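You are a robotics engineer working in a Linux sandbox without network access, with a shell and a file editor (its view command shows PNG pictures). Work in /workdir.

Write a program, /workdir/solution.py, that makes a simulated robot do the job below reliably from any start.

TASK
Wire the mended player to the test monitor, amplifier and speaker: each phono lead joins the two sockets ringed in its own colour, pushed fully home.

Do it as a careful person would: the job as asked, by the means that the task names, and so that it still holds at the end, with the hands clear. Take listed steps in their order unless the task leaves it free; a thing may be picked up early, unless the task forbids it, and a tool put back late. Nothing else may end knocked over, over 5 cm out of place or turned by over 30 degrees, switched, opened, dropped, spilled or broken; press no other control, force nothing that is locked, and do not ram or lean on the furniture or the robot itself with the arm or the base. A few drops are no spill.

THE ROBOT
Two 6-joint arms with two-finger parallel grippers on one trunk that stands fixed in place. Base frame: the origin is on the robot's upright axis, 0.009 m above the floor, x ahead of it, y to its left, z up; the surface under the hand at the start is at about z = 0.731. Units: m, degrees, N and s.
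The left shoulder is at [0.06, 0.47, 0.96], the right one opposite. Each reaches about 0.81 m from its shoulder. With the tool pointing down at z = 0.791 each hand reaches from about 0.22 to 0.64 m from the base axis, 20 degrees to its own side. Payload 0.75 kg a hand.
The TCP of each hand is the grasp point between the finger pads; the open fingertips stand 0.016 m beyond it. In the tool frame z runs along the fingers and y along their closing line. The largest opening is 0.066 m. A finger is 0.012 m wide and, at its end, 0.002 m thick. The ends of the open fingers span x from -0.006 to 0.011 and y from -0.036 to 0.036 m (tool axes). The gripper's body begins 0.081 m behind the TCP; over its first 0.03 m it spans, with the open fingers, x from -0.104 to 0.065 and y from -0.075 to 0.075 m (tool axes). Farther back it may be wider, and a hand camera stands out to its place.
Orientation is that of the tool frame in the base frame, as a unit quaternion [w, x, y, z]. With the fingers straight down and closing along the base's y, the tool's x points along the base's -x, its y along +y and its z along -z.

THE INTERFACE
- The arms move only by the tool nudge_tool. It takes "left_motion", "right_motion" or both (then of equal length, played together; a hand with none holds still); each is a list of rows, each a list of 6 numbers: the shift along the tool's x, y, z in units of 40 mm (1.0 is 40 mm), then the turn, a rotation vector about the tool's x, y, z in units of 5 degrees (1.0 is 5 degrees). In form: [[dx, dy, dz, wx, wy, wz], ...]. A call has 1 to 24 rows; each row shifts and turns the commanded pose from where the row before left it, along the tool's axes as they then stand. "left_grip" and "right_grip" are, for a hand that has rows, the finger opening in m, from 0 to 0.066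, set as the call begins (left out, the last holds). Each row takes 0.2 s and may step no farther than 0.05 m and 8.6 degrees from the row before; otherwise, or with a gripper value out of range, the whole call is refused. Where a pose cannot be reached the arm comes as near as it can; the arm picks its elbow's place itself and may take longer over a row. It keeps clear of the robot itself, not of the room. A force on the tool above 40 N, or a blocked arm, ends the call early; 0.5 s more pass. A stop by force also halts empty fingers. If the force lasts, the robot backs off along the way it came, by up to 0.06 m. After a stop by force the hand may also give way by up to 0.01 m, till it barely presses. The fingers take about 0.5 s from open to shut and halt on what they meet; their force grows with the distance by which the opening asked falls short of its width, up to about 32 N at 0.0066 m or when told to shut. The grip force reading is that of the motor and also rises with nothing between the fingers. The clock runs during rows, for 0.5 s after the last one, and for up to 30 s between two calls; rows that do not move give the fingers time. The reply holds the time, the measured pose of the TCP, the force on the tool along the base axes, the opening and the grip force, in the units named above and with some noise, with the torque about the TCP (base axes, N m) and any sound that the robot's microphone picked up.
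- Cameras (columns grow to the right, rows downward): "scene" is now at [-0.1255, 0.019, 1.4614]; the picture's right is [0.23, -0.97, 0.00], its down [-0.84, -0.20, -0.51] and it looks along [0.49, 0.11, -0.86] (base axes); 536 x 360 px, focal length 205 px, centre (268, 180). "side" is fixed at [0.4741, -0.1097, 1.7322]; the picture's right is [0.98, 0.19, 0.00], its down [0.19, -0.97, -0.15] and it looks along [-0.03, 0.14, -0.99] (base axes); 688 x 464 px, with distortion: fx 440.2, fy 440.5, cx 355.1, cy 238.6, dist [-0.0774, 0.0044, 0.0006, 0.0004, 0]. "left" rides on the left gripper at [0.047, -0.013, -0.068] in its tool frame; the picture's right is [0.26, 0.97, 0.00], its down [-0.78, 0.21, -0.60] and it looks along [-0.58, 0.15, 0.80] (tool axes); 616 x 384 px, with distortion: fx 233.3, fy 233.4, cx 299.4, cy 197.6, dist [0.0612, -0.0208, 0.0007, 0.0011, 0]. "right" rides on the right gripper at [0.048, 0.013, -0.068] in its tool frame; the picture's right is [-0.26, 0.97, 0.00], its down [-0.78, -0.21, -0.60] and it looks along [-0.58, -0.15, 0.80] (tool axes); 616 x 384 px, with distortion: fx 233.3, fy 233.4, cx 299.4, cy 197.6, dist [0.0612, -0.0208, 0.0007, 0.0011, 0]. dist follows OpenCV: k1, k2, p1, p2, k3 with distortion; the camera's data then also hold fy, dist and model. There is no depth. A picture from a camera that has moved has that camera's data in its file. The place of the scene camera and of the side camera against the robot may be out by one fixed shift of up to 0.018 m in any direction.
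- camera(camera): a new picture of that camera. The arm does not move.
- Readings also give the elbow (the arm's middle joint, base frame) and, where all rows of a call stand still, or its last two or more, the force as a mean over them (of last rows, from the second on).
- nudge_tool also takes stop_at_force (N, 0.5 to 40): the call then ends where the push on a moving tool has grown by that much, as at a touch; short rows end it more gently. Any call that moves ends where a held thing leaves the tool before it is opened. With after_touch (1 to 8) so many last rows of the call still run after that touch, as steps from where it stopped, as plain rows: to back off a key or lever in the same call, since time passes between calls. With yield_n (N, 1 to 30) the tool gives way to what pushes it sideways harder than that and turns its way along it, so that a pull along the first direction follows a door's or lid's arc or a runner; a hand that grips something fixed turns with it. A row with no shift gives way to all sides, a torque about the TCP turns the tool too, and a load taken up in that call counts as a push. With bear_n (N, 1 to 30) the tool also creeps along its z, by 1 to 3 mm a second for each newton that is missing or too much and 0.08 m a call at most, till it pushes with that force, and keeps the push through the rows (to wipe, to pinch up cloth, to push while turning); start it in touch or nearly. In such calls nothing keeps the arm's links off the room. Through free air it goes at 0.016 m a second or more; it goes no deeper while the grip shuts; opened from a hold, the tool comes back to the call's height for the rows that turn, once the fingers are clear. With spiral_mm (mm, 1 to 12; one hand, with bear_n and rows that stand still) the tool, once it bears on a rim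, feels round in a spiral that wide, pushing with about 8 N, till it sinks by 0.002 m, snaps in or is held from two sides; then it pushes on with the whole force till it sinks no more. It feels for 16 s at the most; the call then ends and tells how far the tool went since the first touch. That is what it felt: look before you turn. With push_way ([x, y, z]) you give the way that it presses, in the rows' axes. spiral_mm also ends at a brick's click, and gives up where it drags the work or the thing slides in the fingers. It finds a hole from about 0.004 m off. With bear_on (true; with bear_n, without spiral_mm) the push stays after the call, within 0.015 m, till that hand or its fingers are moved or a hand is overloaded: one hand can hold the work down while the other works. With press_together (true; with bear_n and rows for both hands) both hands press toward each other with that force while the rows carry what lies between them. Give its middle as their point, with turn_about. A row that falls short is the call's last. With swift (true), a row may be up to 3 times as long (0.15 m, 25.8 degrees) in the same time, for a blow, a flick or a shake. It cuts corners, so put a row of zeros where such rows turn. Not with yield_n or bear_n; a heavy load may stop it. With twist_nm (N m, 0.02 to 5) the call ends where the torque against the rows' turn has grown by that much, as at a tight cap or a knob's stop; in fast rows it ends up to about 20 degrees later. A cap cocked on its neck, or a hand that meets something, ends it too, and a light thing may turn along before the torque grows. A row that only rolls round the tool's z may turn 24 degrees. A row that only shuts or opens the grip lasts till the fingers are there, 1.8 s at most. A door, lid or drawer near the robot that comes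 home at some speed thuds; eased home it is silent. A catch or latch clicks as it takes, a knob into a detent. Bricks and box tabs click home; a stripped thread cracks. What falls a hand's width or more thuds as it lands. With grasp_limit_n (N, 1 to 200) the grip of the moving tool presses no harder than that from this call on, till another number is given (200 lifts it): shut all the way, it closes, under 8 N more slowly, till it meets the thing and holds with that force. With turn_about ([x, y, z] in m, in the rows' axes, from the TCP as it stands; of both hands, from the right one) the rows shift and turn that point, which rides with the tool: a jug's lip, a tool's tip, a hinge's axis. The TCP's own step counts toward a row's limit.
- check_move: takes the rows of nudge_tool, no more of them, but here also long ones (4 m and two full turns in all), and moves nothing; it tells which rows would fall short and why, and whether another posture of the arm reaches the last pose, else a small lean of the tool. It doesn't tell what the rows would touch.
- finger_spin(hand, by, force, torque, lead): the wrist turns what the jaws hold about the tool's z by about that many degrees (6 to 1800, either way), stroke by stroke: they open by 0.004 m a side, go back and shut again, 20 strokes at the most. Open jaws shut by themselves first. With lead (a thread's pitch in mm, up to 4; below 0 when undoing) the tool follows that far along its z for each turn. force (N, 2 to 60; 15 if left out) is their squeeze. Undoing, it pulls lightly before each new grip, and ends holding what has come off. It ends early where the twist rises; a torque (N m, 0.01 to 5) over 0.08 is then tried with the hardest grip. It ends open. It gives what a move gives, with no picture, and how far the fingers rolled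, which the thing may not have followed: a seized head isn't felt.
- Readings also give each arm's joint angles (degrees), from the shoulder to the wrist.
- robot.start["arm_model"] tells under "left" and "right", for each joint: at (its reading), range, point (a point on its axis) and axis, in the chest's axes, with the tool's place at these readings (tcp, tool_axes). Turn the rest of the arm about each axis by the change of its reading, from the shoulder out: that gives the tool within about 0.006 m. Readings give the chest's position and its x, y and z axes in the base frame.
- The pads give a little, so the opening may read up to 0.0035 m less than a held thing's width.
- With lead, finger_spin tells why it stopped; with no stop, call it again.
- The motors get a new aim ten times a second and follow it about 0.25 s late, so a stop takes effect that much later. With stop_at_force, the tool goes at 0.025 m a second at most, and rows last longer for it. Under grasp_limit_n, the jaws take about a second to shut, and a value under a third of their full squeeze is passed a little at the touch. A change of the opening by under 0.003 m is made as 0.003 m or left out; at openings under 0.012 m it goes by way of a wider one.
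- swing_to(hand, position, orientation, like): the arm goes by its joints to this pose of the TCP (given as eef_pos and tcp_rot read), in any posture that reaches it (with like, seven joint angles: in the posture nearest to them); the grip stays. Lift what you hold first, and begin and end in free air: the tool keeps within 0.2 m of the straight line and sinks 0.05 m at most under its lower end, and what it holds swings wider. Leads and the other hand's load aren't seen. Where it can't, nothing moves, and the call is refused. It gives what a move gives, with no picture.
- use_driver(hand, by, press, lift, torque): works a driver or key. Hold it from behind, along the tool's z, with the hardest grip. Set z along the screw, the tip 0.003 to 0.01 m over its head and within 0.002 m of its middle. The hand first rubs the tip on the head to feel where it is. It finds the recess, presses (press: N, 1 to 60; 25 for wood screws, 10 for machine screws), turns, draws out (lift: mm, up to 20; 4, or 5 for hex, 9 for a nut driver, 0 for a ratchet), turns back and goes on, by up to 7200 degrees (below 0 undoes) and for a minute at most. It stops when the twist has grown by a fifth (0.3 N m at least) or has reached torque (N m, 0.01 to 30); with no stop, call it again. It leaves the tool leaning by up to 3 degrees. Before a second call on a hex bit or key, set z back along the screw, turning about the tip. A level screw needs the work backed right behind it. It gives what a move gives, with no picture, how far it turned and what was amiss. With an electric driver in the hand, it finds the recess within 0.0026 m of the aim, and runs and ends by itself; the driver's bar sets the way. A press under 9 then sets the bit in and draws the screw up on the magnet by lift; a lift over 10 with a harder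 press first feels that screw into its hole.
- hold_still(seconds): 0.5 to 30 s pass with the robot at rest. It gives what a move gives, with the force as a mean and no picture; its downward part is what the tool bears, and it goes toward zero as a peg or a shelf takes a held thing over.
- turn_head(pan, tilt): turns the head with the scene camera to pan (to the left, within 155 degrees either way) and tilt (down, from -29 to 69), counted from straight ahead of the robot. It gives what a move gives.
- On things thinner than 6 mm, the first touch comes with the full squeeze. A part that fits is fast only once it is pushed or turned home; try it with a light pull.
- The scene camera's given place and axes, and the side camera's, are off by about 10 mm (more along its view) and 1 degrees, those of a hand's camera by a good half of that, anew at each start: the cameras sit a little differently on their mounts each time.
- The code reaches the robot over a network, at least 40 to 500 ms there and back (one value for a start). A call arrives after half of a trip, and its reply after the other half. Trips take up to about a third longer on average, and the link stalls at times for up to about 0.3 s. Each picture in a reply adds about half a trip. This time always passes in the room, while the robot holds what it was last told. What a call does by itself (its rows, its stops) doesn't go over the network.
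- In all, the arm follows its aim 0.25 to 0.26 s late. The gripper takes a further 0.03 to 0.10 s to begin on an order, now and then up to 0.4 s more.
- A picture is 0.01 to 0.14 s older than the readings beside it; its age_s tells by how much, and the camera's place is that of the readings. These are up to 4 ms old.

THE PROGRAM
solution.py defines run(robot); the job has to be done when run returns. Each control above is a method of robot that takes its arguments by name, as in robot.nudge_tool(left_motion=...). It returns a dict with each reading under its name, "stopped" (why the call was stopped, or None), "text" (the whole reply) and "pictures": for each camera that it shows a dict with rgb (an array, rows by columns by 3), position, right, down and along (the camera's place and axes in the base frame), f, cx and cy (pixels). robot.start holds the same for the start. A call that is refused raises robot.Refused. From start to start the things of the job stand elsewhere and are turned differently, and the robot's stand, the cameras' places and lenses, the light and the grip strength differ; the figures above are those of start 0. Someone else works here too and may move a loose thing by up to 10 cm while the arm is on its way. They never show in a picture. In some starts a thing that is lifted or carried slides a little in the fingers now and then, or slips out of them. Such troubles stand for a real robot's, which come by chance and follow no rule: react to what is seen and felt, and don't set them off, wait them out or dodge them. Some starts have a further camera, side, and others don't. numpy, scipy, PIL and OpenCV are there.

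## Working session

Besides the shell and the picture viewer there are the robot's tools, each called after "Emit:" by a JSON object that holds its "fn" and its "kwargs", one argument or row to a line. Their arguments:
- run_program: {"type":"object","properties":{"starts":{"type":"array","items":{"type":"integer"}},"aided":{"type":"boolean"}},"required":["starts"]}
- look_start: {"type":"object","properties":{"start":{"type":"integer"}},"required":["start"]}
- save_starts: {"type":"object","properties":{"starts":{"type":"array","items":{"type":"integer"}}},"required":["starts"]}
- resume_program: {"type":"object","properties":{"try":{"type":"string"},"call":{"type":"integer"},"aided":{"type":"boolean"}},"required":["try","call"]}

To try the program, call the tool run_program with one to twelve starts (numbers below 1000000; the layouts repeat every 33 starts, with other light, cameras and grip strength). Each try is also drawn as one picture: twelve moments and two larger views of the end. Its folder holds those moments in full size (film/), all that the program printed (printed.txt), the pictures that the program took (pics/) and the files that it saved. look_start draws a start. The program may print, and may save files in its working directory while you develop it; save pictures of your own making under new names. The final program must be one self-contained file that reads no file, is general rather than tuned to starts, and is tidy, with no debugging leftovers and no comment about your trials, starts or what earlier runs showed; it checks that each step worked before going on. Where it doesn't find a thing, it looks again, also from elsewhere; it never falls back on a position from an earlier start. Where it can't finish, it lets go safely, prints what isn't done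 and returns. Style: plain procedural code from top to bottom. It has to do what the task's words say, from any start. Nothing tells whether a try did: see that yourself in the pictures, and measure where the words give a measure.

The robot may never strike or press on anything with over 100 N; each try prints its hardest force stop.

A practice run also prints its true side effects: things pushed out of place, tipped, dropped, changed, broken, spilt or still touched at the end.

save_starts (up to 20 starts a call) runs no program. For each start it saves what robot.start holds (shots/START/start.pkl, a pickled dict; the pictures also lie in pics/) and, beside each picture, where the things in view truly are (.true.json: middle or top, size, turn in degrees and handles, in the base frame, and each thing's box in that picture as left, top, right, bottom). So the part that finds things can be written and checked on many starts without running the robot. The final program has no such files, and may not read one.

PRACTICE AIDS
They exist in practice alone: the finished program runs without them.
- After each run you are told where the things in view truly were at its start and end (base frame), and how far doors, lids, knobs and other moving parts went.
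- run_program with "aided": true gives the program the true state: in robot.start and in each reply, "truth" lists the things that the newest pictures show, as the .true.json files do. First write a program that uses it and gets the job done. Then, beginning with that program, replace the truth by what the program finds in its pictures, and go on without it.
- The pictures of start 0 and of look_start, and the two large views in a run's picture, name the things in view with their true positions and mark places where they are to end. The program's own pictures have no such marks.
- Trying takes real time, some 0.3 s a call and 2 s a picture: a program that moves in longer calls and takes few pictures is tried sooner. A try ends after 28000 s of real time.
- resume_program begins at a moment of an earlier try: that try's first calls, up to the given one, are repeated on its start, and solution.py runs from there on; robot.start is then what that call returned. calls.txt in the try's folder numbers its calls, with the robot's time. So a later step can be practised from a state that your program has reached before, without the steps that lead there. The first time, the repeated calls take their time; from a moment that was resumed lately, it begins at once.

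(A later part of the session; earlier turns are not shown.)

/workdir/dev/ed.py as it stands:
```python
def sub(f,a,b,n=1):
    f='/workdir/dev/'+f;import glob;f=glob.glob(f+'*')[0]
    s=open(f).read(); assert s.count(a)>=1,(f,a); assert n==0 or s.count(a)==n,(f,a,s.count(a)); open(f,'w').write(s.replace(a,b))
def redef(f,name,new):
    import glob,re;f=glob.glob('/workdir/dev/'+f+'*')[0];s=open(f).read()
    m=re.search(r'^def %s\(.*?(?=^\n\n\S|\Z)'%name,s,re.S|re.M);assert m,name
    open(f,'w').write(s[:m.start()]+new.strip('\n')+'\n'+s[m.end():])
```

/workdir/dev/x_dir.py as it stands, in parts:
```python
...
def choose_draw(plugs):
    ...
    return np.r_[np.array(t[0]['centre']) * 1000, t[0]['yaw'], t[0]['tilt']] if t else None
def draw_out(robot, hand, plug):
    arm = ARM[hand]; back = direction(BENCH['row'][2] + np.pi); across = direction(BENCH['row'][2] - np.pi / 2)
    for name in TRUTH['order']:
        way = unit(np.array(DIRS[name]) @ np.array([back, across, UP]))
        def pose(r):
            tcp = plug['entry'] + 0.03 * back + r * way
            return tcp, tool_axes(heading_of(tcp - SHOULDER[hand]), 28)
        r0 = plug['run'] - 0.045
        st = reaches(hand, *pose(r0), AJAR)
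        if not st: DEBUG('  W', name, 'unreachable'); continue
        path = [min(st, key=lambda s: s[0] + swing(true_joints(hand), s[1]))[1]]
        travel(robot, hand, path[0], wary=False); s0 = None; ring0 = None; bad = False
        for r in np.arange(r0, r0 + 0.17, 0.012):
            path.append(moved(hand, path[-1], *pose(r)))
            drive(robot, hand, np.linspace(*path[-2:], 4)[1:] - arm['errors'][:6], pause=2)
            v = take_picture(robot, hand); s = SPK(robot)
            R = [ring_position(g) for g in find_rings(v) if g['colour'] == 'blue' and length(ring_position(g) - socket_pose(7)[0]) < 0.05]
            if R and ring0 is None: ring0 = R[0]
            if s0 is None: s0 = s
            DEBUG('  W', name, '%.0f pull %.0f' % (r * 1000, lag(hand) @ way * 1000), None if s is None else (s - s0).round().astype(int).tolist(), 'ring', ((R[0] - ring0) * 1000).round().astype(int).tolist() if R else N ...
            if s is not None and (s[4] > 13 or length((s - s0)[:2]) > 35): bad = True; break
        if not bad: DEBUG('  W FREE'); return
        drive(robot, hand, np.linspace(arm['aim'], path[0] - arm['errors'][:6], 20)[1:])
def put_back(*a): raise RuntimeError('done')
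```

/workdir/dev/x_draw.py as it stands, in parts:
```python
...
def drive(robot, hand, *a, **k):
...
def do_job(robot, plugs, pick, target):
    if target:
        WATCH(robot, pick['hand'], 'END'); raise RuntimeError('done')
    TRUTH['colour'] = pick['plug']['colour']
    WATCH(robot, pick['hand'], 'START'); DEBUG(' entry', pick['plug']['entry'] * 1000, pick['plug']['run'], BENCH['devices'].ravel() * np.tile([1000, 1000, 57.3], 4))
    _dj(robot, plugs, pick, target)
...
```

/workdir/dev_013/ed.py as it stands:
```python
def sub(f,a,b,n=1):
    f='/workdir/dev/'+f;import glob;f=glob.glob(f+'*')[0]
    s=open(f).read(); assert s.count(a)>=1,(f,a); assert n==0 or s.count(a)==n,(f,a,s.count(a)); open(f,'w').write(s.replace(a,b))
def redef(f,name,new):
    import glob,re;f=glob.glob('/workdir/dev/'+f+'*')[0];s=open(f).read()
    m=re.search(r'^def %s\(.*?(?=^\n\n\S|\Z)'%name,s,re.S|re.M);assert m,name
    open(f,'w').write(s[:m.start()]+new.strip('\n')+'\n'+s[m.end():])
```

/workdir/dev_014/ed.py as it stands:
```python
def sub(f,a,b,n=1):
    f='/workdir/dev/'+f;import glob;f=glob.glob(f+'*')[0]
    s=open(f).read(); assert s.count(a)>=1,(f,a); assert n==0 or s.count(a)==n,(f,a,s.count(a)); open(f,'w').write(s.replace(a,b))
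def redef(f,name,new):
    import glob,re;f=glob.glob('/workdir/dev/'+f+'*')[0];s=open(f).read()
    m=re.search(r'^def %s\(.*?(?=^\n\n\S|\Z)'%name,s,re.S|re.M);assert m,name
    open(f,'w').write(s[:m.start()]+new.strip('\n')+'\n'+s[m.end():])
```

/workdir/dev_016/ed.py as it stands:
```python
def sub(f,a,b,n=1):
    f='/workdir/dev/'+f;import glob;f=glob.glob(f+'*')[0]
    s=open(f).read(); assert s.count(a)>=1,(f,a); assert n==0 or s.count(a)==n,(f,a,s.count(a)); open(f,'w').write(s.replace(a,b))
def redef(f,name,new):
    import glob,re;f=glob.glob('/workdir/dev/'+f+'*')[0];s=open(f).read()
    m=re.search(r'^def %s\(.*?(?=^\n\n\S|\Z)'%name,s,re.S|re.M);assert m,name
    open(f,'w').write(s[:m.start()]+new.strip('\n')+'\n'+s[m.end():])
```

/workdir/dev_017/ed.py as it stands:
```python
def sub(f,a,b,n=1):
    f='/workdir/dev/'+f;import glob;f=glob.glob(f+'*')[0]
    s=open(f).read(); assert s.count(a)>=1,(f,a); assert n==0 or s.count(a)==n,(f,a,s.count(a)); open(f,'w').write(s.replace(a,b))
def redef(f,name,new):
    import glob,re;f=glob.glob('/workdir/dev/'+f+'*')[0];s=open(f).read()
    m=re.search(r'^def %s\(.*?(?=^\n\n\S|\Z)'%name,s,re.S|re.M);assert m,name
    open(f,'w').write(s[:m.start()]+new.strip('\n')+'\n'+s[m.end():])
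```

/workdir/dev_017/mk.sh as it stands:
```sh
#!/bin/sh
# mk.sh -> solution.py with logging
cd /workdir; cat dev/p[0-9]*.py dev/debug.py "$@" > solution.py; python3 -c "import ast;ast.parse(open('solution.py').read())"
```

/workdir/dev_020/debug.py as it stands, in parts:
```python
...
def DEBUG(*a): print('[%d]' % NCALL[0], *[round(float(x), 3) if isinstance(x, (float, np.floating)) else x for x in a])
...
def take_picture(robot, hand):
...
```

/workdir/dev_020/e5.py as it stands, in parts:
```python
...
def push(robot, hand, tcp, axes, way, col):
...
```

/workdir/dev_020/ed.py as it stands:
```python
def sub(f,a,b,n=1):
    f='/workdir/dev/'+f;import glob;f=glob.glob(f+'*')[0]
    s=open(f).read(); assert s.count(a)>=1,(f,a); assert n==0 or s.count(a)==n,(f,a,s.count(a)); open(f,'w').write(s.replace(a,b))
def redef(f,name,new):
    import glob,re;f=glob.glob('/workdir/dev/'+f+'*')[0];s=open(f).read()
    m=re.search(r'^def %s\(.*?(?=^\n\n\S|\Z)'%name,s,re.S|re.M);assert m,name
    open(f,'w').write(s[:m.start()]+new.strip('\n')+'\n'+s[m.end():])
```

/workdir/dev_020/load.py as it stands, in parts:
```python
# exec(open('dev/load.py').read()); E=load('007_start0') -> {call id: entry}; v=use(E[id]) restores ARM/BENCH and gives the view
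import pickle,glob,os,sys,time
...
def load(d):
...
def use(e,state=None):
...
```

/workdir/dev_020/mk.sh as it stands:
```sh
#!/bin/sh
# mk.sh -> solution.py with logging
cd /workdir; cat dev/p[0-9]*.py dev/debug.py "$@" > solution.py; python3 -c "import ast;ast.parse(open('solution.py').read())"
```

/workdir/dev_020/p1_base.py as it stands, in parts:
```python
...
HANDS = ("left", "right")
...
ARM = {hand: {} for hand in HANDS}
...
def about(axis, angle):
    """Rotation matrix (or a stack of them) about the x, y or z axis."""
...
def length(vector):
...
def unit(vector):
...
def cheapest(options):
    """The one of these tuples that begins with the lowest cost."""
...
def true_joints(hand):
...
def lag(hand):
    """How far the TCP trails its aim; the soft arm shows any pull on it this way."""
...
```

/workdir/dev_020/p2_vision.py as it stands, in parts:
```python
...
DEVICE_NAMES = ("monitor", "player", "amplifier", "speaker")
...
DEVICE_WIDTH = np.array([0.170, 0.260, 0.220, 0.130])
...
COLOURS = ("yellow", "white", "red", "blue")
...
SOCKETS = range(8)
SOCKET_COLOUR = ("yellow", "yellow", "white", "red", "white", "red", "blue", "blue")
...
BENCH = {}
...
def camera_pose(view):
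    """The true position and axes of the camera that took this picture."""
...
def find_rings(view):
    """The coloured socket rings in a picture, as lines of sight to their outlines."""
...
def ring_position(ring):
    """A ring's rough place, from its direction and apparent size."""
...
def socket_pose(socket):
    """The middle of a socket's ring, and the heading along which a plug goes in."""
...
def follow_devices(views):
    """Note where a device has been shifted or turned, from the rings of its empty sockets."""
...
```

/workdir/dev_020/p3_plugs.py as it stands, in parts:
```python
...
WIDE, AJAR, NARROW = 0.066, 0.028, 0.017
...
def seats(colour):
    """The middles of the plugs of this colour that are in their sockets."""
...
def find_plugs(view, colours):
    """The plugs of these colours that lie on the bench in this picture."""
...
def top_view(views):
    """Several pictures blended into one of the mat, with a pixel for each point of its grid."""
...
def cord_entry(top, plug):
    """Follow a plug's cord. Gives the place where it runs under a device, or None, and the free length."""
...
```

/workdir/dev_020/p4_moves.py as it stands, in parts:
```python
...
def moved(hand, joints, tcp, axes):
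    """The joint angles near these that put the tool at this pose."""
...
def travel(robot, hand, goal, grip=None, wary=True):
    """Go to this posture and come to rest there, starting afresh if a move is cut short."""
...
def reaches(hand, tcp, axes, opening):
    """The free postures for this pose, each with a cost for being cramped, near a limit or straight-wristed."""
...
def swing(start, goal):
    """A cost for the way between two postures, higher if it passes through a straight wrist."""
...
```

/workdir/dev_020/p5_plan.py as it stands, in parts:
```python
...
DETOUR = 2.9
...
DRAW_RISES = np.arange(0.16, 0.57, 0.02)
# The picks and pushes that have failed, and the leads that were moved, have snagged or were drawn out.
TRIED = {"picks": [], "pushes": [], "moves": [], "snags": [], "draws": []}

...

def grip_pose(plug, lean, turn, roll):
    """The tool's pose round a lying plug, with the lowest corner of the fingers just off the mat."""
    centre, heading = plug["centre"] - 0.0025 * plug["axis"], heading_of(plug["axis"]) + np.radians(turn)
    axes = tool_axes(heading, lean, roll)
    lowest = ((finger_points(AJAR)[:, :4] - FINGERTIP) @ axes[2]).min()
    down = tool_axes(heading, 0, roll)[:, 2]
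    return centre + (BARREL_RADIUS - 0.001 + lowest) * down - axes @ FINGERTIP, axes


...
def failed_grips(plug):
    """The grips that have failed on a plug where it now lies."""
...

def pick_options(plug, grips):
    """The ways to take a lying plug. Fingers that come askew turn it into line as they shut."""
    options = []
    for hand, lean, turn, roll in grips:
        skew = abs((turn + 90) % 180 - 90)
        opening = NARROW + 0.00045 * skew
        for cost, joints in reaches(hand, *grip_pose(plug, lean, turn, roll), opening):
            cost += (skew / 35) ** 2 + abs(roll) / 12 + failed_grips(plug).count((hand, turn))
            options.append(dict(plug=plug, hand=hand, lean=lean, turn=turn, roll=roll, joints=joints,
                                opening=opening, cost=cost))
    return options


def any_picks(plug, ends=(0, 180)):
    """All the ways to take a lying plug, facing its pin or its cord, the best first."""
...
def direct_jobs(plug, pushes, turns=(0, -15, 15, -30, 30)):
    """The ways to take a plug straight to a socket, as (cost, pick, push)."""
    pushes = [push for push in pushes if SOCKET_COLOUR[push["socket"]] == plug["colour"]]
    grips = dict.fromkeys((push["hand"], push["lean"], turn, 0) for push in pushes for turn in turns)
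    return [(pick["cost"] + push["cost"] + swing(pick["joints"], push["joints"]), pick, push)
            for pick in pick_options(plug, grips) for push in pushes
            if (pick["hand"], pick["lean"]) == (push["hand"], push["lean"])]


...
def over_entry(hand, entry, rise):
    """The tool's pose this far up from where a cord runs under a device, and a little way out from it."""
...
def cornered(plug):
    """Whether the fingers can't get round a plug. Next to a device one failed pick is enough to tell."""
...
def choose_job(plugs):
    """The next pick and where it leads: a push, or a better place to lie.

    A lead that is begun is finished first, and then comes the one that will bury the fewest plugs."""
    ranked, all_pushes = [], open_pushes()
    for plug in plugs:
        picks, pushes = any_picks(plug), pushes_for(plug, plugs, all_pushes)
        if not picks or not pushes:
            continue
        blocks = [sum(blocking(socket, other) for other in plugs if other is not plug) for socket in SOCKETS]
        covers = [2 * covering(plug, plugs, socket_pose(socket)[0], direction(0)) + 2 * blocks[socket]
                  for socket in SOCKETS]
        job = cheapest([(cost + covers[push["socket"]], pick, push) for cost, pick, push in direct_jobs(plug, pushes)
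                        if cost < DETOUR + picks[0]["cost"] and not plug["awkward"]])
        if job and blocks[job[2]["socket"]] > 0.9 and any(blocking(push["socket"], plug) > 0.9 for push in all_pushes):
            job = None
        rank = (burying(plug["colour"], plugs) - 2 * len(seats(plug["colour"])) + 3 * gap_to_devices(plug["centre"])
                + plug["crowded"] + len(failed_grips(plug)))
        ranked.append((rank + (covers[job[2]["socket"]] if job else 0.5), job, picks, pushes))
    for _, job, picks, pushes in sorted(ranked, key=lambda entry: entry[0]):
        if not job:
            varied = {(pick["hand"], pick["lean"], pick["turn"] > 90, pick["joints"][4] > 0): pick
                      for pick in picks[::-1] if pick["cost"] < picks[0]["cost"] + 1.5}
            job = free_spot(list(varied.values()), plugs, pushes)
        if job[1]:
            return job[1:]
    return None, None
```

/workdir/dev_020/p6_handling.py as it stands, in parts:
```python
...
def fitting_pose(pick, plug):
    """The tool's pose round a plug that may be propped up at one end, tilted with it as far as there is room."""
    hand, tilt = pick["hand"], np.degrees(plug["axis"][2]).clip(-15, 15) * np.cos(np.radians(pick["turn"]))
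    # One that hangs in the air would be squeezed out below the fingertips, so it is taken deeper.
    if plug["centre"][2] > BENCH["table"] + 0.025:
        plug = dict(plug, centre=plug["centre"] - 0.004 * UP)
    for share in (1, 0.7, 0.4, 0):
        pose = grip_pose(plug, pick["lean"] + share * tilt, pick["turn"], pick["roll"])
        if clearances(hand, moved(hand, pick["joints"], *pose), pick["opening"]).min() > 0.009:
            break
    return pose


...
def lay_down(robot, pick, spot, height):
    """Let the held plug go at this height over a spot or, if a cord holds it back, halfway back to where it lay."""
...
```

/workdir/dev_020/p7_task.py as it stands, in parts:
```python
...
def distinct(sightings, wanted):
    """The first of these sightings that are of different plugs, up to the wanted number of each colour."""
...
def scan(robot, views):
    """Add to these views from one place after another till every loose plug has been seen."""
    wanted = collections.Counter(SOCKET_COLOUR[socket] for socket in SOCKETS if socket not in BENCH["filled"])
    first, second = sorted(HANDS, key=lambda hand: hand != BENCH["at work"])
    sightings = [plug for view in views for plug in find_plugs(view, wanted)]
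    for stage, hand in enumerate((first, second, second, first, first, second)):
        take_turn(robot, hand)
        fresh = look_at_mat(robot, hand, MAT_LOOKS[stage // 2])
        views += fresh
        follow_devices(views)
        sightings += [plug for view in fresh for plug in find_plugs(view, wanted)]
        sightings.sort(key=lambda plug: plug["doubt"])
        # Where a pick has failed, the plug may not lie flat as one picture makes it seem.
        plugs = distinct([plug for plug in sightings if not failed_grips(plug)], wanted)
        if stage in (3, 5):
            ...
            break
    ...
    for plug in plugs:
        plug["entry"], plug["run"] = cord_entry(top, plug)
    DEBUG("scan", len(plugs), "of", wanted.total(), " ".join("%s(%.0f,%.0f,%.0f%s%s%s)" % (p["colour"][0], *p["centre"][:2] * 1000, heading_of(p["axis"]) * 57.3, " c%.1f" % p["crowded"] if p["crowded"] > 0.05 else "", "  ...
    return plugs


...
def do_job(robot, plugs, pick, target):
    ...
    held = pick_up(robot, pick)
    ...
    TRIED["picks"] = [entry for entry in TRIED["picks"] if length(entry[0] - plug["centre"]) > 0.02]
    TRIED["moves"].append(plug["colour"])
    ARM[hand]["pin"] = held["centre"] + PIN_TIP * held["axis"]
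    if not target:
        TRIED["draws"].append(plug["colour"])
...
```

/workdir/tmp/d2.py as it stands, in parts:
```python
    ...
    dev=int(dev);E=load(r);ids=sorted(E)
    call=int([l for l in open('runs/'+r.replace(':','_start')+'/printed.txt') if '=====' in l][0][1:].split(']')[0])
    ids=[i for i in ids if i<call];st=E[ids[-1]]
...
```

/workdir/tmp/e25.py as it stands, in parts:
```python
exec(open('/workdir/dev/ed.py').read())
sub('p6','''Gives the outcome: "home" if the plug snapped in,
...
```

View /workdir/tmp/a.png

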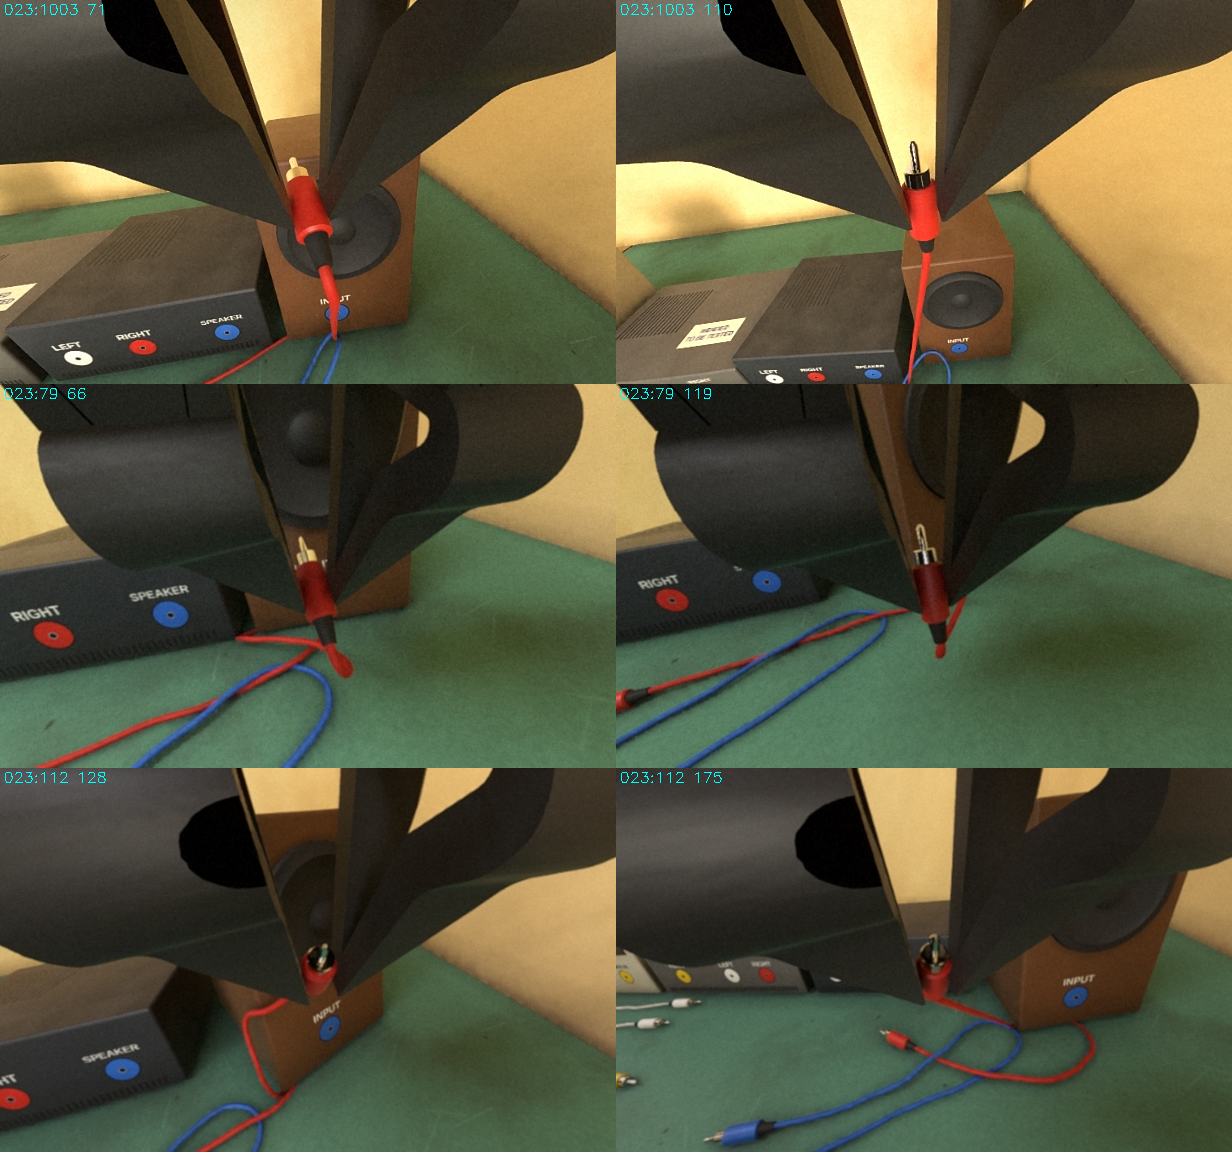

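```bash
cd /workdir
cat > tmp/d5.py <<'E'
exec(open('dev/load.py').read())
import multiprocessing as mp
def f(r):
    E=load(r);ids=sorted(E)
    L=open('runs/'+r.replace(':','_start')+'/printed.txt').read().split('\n')
    num=lambda l:int(l[1:].split(']')[0])
    hi=num([l for l in L if '=====' in l][0]);lo=num([l for l in L if '] right ' in l][-1])
    ids=[i for i in ids if lo<i<=hi];st=E[ids[-1]]
    views=[use(E[i],st) for i in ids];follow_devices(views)
    wanted=collections.Counter(SOCKET_COLOUR)
    S=sorted([p for v in views for p in find_plugs(v,wanted)],key=lambda p:p['doubt']);P=distinct(S,wanted);top=top_view(views)
    for p in P:p['entry'],p['run']=cord_entry(top,p)
    out=''
    for c in COLOURS:
        Q=sorted([p for p in P if p['colour']==c],key=lambda p:p['centre'][0])
        if any(p['entry'] is not None for p in Q):
            out+=' '+c
            for p in Q:
                if p['entry'] is None:out+=' -';continue
                A=[((p['entry']-[x,y,0])@about('z',w))[1] for x,y,w in BENCH['devices']];k=np.argmin(abs(np.array(A))-DEVICE_WIDTH/2)
                out+=' %s%+d/%d(spk%+d)run%d'%(DEVICE_NAMES[k][:3],A[k]*1000,DEVICE_WIDTH[k]*500,A[3]*1000,p['run']*1000)
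    d=choose_draw(P)
    return 'L%d %s n%d%s -> %s'%(int(r.split(':')[1])%33,r,len(P),out,d and (d['plug']['colour'],'front' if d['plug']['centre'][0]<=min(p['centre'][0] for p in P if p['colour']==d['plug']['colour']) else 'rear',round(d['cost'],1)))
with mp.Pool(6) as p:
    for l in p.map(f,sys.argv[1:]):print(l)
E
OMP_NUM_THREADS=1 python3 tmp/d5.py 020:68 020:70 020:72 020:73 020:74 020:77 020:79 023:13 023:46 023:112 023:145 023:178 023:211 019:80 019:82 020:87 020:90 020:92 017:26 017:29 020:97
```

```text
L2 020:68 n8 white mon+47/85(spk+722)run274 mon+27/85(spk+702)run209 -> ('white', 'front', np.float64(0.3))
L4 020:70 n8 white mon-48/85(spk+633)run149 pla+103/130(spk+554)run84 red amp-49/110(spk+147)run264 amp+1/110(spk+198)run179 -> ('red', 'front', np.float64(0.3))
L6 020:72 n8 white pla+115/130(spk+560)run249 pla+52/130(spk+497)run184 -> ('white', 'front', np.float64(1.4))
L7 020:73 n8 white mon-36/85(spk+641)run144 pla+119/130(spk+567)run84 -> ('white', 'front', np.float64(0.5))
L8 020:74 n8 white mon-89/85(spk+588)run269 pla+130/130(spk+577)run219 -> ('white', 'front', np.float64(0.3))
L11 020:77 n7 yellow pla+106/130(spk+550)run204 pla-2/130(spk+441)run104 -> ('yellow', 'front', np.float64(1.7))
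L13 020:79 n8 red - amp-105/110(spk+83)run169 -> ('red', 'rear', np.float64(1.2))
L13 023:13 n8 red - amp-105/110(spk+82)run169 -> ('red', 'rear', np.float64(1.1))
L13 023:46 n8 red - amp-105/110(spk+83)run169 -> ('red', 'rear', np.float64(1.2))
L13 023:112 n8 red - amp-105/110(spk+82)run169 -> ('red', 'rear', np.float64(1.1))
L13 023:145 n8 red - amp-105/110(spk+83)run169 -> ('red', 'rear', np.float64(1.2))
L13 023:178 n8 red - amp-104/110(spk+84)run169 -> ('red', 'rear', np.float64(1.2))
L13 023:211 n8 red - amp-105/110(spk+83)run169 -> ('red', 'rear', np.float64(1.2))
L14 019:80 n8 white mon-55/85(spk+623)run264 pla+128/130(spk+576)run194 red - amp-110/110(spk+82)run199 -> ('white', 'front', np.float64(0.3))
L16 019:82 n8 white mon+45/85(spk+720)run264 mon-27/85(spk+647)run169 -> ('white', 'front', np.float64(0.0))
L21 020:87 n8 red amp-104/110(spk+88)run219 amp-15/110(spk+175)run139 -> ('red', 'rear', np.float64(0.0))
L24 020:90 n8 white mon+53/85(spk+728)run274 mon+21/85(spk+696)run199 -> ('white', 'front', np.float64(0.0))
L26 020:92 n8 blue spe-82/65(spk-82)run279 spe-57/65(spk-57)run204 -> ('blue', 'front', np.float64(0.3))
L26 017:26 n8 blue spe-84/65(spk-84)run274 spe-47/65(spk-47)run194 -> ('blue', 'front', np.float64(0.3))
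L29 017:29 n8 red spe+48/65(spk+48)run254 amp-96/110(spk+94)run194 -> ('red', 'front', np.float64(0.0))
L31 020:97 n8 red amp-65/110(spk+127)run219 amp+42/110(spk+235)run119 -> ('red', 'front', np.float64(0.0))
```

```bash
cd /workdir && cp -r dev dev_021 && python3 - <<'E'
exec(open('/workdir/dev/ed.py').read())
sub('p5','''# The picks and pushes that have failed, and the leads that were moved, have snagged or were drawn out.
TRIED = {"picks": [], "pushes": [], "moves": [], "snags": [], "draws": []}''','''# The picks and pushes that have failed, and the leads that were moved, snagged, drawn out or found propped up.
TRIED = {"picks": [], "pushes": [], "moves": [], "snags": [], "draws": [], "propped": []}''')
sub('p5','def pick_options(plug, grips):','def pick_options(plug, grips, tilt=0.0):')
sub('p5','*grip_pose(plug, lean, turn, roll), opening):','*grip_pose(plug, lean + tilt, turn, roll), opening):')
sub('p5','lean=lean, turn=turn, roll=roll, joints=joints,\n                                opening','lean=lean, tilt=tilt, turn=turn, roll=roll, joints=joints,\n                                opening')
sub('p5','for pick in pick_options(plug, grips) for push in pushes','for pick in pick_options(plug, grips, tilt_of(plug)) for push in pushes')
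sub('p5','''def grip_pose(''','''def tilt_of(plug):
    """By how many degrees a plug points upward."""
    return np.degrees(np.arctan2(plug["axis"][2], length(plug["axis"][:2])))


def grip_pose(''')
sub('p5','''        job = cheapest([(cost + covers[push["socket"]], pick, push) for cost, pick, push in direct_jobs(plug, pushes)
                        if cost < DETOUR + picks[0]["cost"] and not plug["awkward"]])''','''        # A plug that is propped up is laid flat first, but only once, since its own cord may prop it up again.
        job = cheapest([(cost + covers[push["socket"]], pick, push) for cost, pick, push in direct_jobs(plug, pushes)
                        if cost < DETOUR + picks[0]["cost"]
                        and (not plug["awkward"] or plug["colour"] in TRIED["propped"])])''')
redef('p5','choose_draw','''def beside_speaker(entry):
    """Whether a cord runs under the speaker from the side. Lifted there, the tall, narrow box would topple."""
    x, y, yaw = BENCH["devices"][-1]
    return 0.003 < abs((entry - [x, y, 0]) @ about("z", yaw))[1] - DEVICE_WIDTH[-1] / 2 < 0.045


def choose_draw(plugs):
    """The pick for a lead that has to be drawn out, because it runs under a device or its other plug is cornered."""
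    options = []
    for plug in plugs:
        moves, draws, snags = (TRIED[kind].count(plug["colour"]) for kind in ("moves", "draws", "snags"))
        twin = next((other for other in plugs if other is not plug and other["colour"] == plug["colour"]), None)
        caught = not moves or snags or not (twin or seats(plug["colour"]))
        if twin and twin["risky"] and plug["entry"] is None:
            plug.update(entry=twin["entry"], run=twin["run"] + 0.1)
        if twin and draws < 2 and cornered(twin):
            if plug["entry"] is None:
                plug["entry"] = twin["centre"]
        elif plug["entry"] is None or not caught or draws > 2:
            continue
        hands = [hand for hand in HANDS
                 if all(reaches(hand, *over_entry(hand, plug["entry"], rise), AJAR) for rise in DRAW_RISES[[0, -1]])]
        shorter = max(twin["run"] - plug["run"], 0) if twin else 0
        options += [(pick["cost"] - pick["lean"] / 100 + 30 * shorter + 10 * plug["risky"], pick)
                    for pick in any_picks(plug, ends=[0]) if pick["hand"] in hands and len(failed_grips(plug)) < 2]
    return cheapest(options)[1] if options else None
''')
sub('p6','''    hand, tilt = pick["hand"], np.degrees(plug["axis"][2]).clip(-15, 15) * np.cos(np.radians(pick["turn"]))''','''    hand, more = pick["hand"], (tilt_of(plug) - pick["tilt"]).clip(-15, 15) * np.cos(np.radians(pick["turn"]))''')
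sub('p6','pick["lean"] + share * tilt,','pick["lean"] + pick["tilt"] + share * more,')
redef('p6','draw_out','''def speaker_moved(view):
    """Whether a picture shows the speaker's ring well off its place."""
    place = socket_pose(SOCKETS[-1])[0]
    sight = unit(place - camera_pose(view)[0])
    DEBUG(" speaker", [length(np.cross(ring_position(ring) - place, sight)) * 1000 // 1 for ring in find_rings(view) if ring["colour"] == "blue"])
    return any(0.018 < length(np.cross(ring_position(ring) - place, sight)) < 0.07
               for ring in find_rings(view) if ring["colour"] == SOCKET_COLOUR[-1])


def draw_out(robot, hand, plug):
    """Draw a held lead upward till it is free. That takes the device's weight off it instead of dragging it.

    False if the device comes along, for it mustn't tilt far."""
    arm, slack, strained, given_up = ARM[hand], 0, 0, False
    near_speaker = length(plug["entry"] - socket_pose(SOCKETS[-1])[0]) < 0.15
    starts = reaches(hand, *over_entry(hand, plug["entry"], DRAW_RISES[0]), AJAR)
    path = [min(starts, key=lambda start: start[0] + swing(true_joints(hand), start[1]))[1]]
    if not travel(robot, hand, path[0], wary=bool(BENCH["filled"])):
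        return False
    for rise in DRAW_RISES[1:]:
        tcp, axes = over_entry(hand, plug["entry"], rise)
        if any(length(tcp - seat) > 0.36 for seat in seats(plug["colour"])):
            break
        path.append(moved(hand, path[-1], tcp, axes))
        if not drive(robot, hand, np.linspace(*path[-2:], 5)[1:] - arm["errors"][:6], pause=2):
            break
        DEBUG(" draw", rise, lag(hand) * 1000, arm["force"])
        slack = slack + 1 if lag(hand)[2] < 0.0065 and rise > plug["run"] + 0.02 else 0
        strained += lag(hand)[2] > 0.026
        given_up = strained == 5 or near_speaker and speaker_moved(take_picture(robot, hand))
        # Near the top, slack may only mean that the other plug has slipped under the device.
        if given_up or slack == 3 and rise < 0.45:
            break
    drive(robot, hand, np.linspace(arm["aim"], path[-5:][0] - arm["errors"][:6], 12)[1:])
    return not given_up
''')
sub('p7','''        plug["entry"], plug["run"] = cord_entry(top, plug)
''','''        plug["entry"], plug["run"] = cord_entry(top, plug)
        plug["risky"] = plug["entry"] is not None and beside_speaker(plug["entry"])
''')
sub('p7','''    TRIED["moves"].append(plug["colour"])
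''','''    TRIED["moves"].append(plug["colour"])
    TRIED["propped"] += [plug["colour"]] * plug["awkward"]
''')
sub('p7','''        draw_out(robot, hand, plug)
        put_back(robot, plugs, pick)
''','''        TRIED["snags"] = [colour for colour in TRIED["snags"] if colour != plug["colour"]]
        if draw_out(robot, hand, plug):
            put_back(robot, plugs, pick)
        else:
            DEBUG("FAILED draw")
            TRIED["snags"].append(plug["colour"])
            lay_down(robot, pick, pick, 0.02)
''')
E
cat dev/x_res*.py 2>/dev/null | cut -c1-200 | head -30; ls dev | tr '\n' ' '; sed -i "s/for p in P:p\['entry'\],p\['run'\]=cord_entry(top,p)/for p in P:p['entry'],p['run']=cord_entry(top,p);p['risky']=p['entry'] is not None and beside_speaker(p['entry'])/" tmp/d5.py; OMP_NUM_THREADS=1 python3 tmp/d5.py 020:79 023:13 019:80 020:87 020:92 017:26 017:29
```

```text
brief.sh cases.py debug.py devs.py e1.py e2.py e3.py e4.py e5.py ed.py final.py layouts.py lib0.py lint.py load.py mk.sh mock.py p1_base.py p2_vision.py p3_plugs.py p4_moves.py p5_plan.py p6_handling.py p7_task.py part.sh pushes.py show.py sum.sh vis0.py w.sh x_dir.py x_draw.py x_pull.py L13 020:79 n8 red - amp-105/110(spk+83)run169 -> ('red', 'front', np.float64(0.3))
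L13 023:13 n8 red - amp-105/110(spk+82)run169 -> ('red', 'front', np.float64(0.3))
L14 019:80 n8 white mon-55/85(spk+623)run264 pla+128/130(spk+576)run194 red - amp-110/110(spk+82)run199 -> ('red', 'front', np.float64(0.0))
L21 020:87 n8 red amp-104/110(spk+88)run219 amp-15/110(spk+175)run139 -> ('red', 'rear', np.float64(0.0))
L26 020:92 n8 blue spe-82/65(spk-82)run279 spe-57/65(spk-57)run204 -> ('blue', 'rear', np.float64(1.5))
L26 017:26 n8 blue spe-84/65(spk-84)run274 spe-47/65(spk-47)run194 -> ('blue', 'rear', np.float64(1.5))
L29 017:29 n8 red spe+48/65(spk+48)run254 amp-96/110(spk+94)run194 -> ('red', 'front', np.float64(0.0))
```

```bash
cd /workdir && sed "s/        WATCH(robot, pick\['hand'\], 'END'); raise RuntimeError('done')/        return _dj(robot, plugs, pick, target)/" dev/x_draw.py > dev/x_watch.py && sh dev/mk.sh dev/x_watch.py
timeout 500 python3 dev/mock.py 019:76 2 2>&1 | tail -3 | cut -c1-200; sh dev/mk.sh dev/x_watch.py; grep -c WATCH solution.py
```

```text
 regrip 11.0
None
[ 20.7 -29.  130.1  -6.6  67.9  22.7] 98 11.278271436691284
4
```

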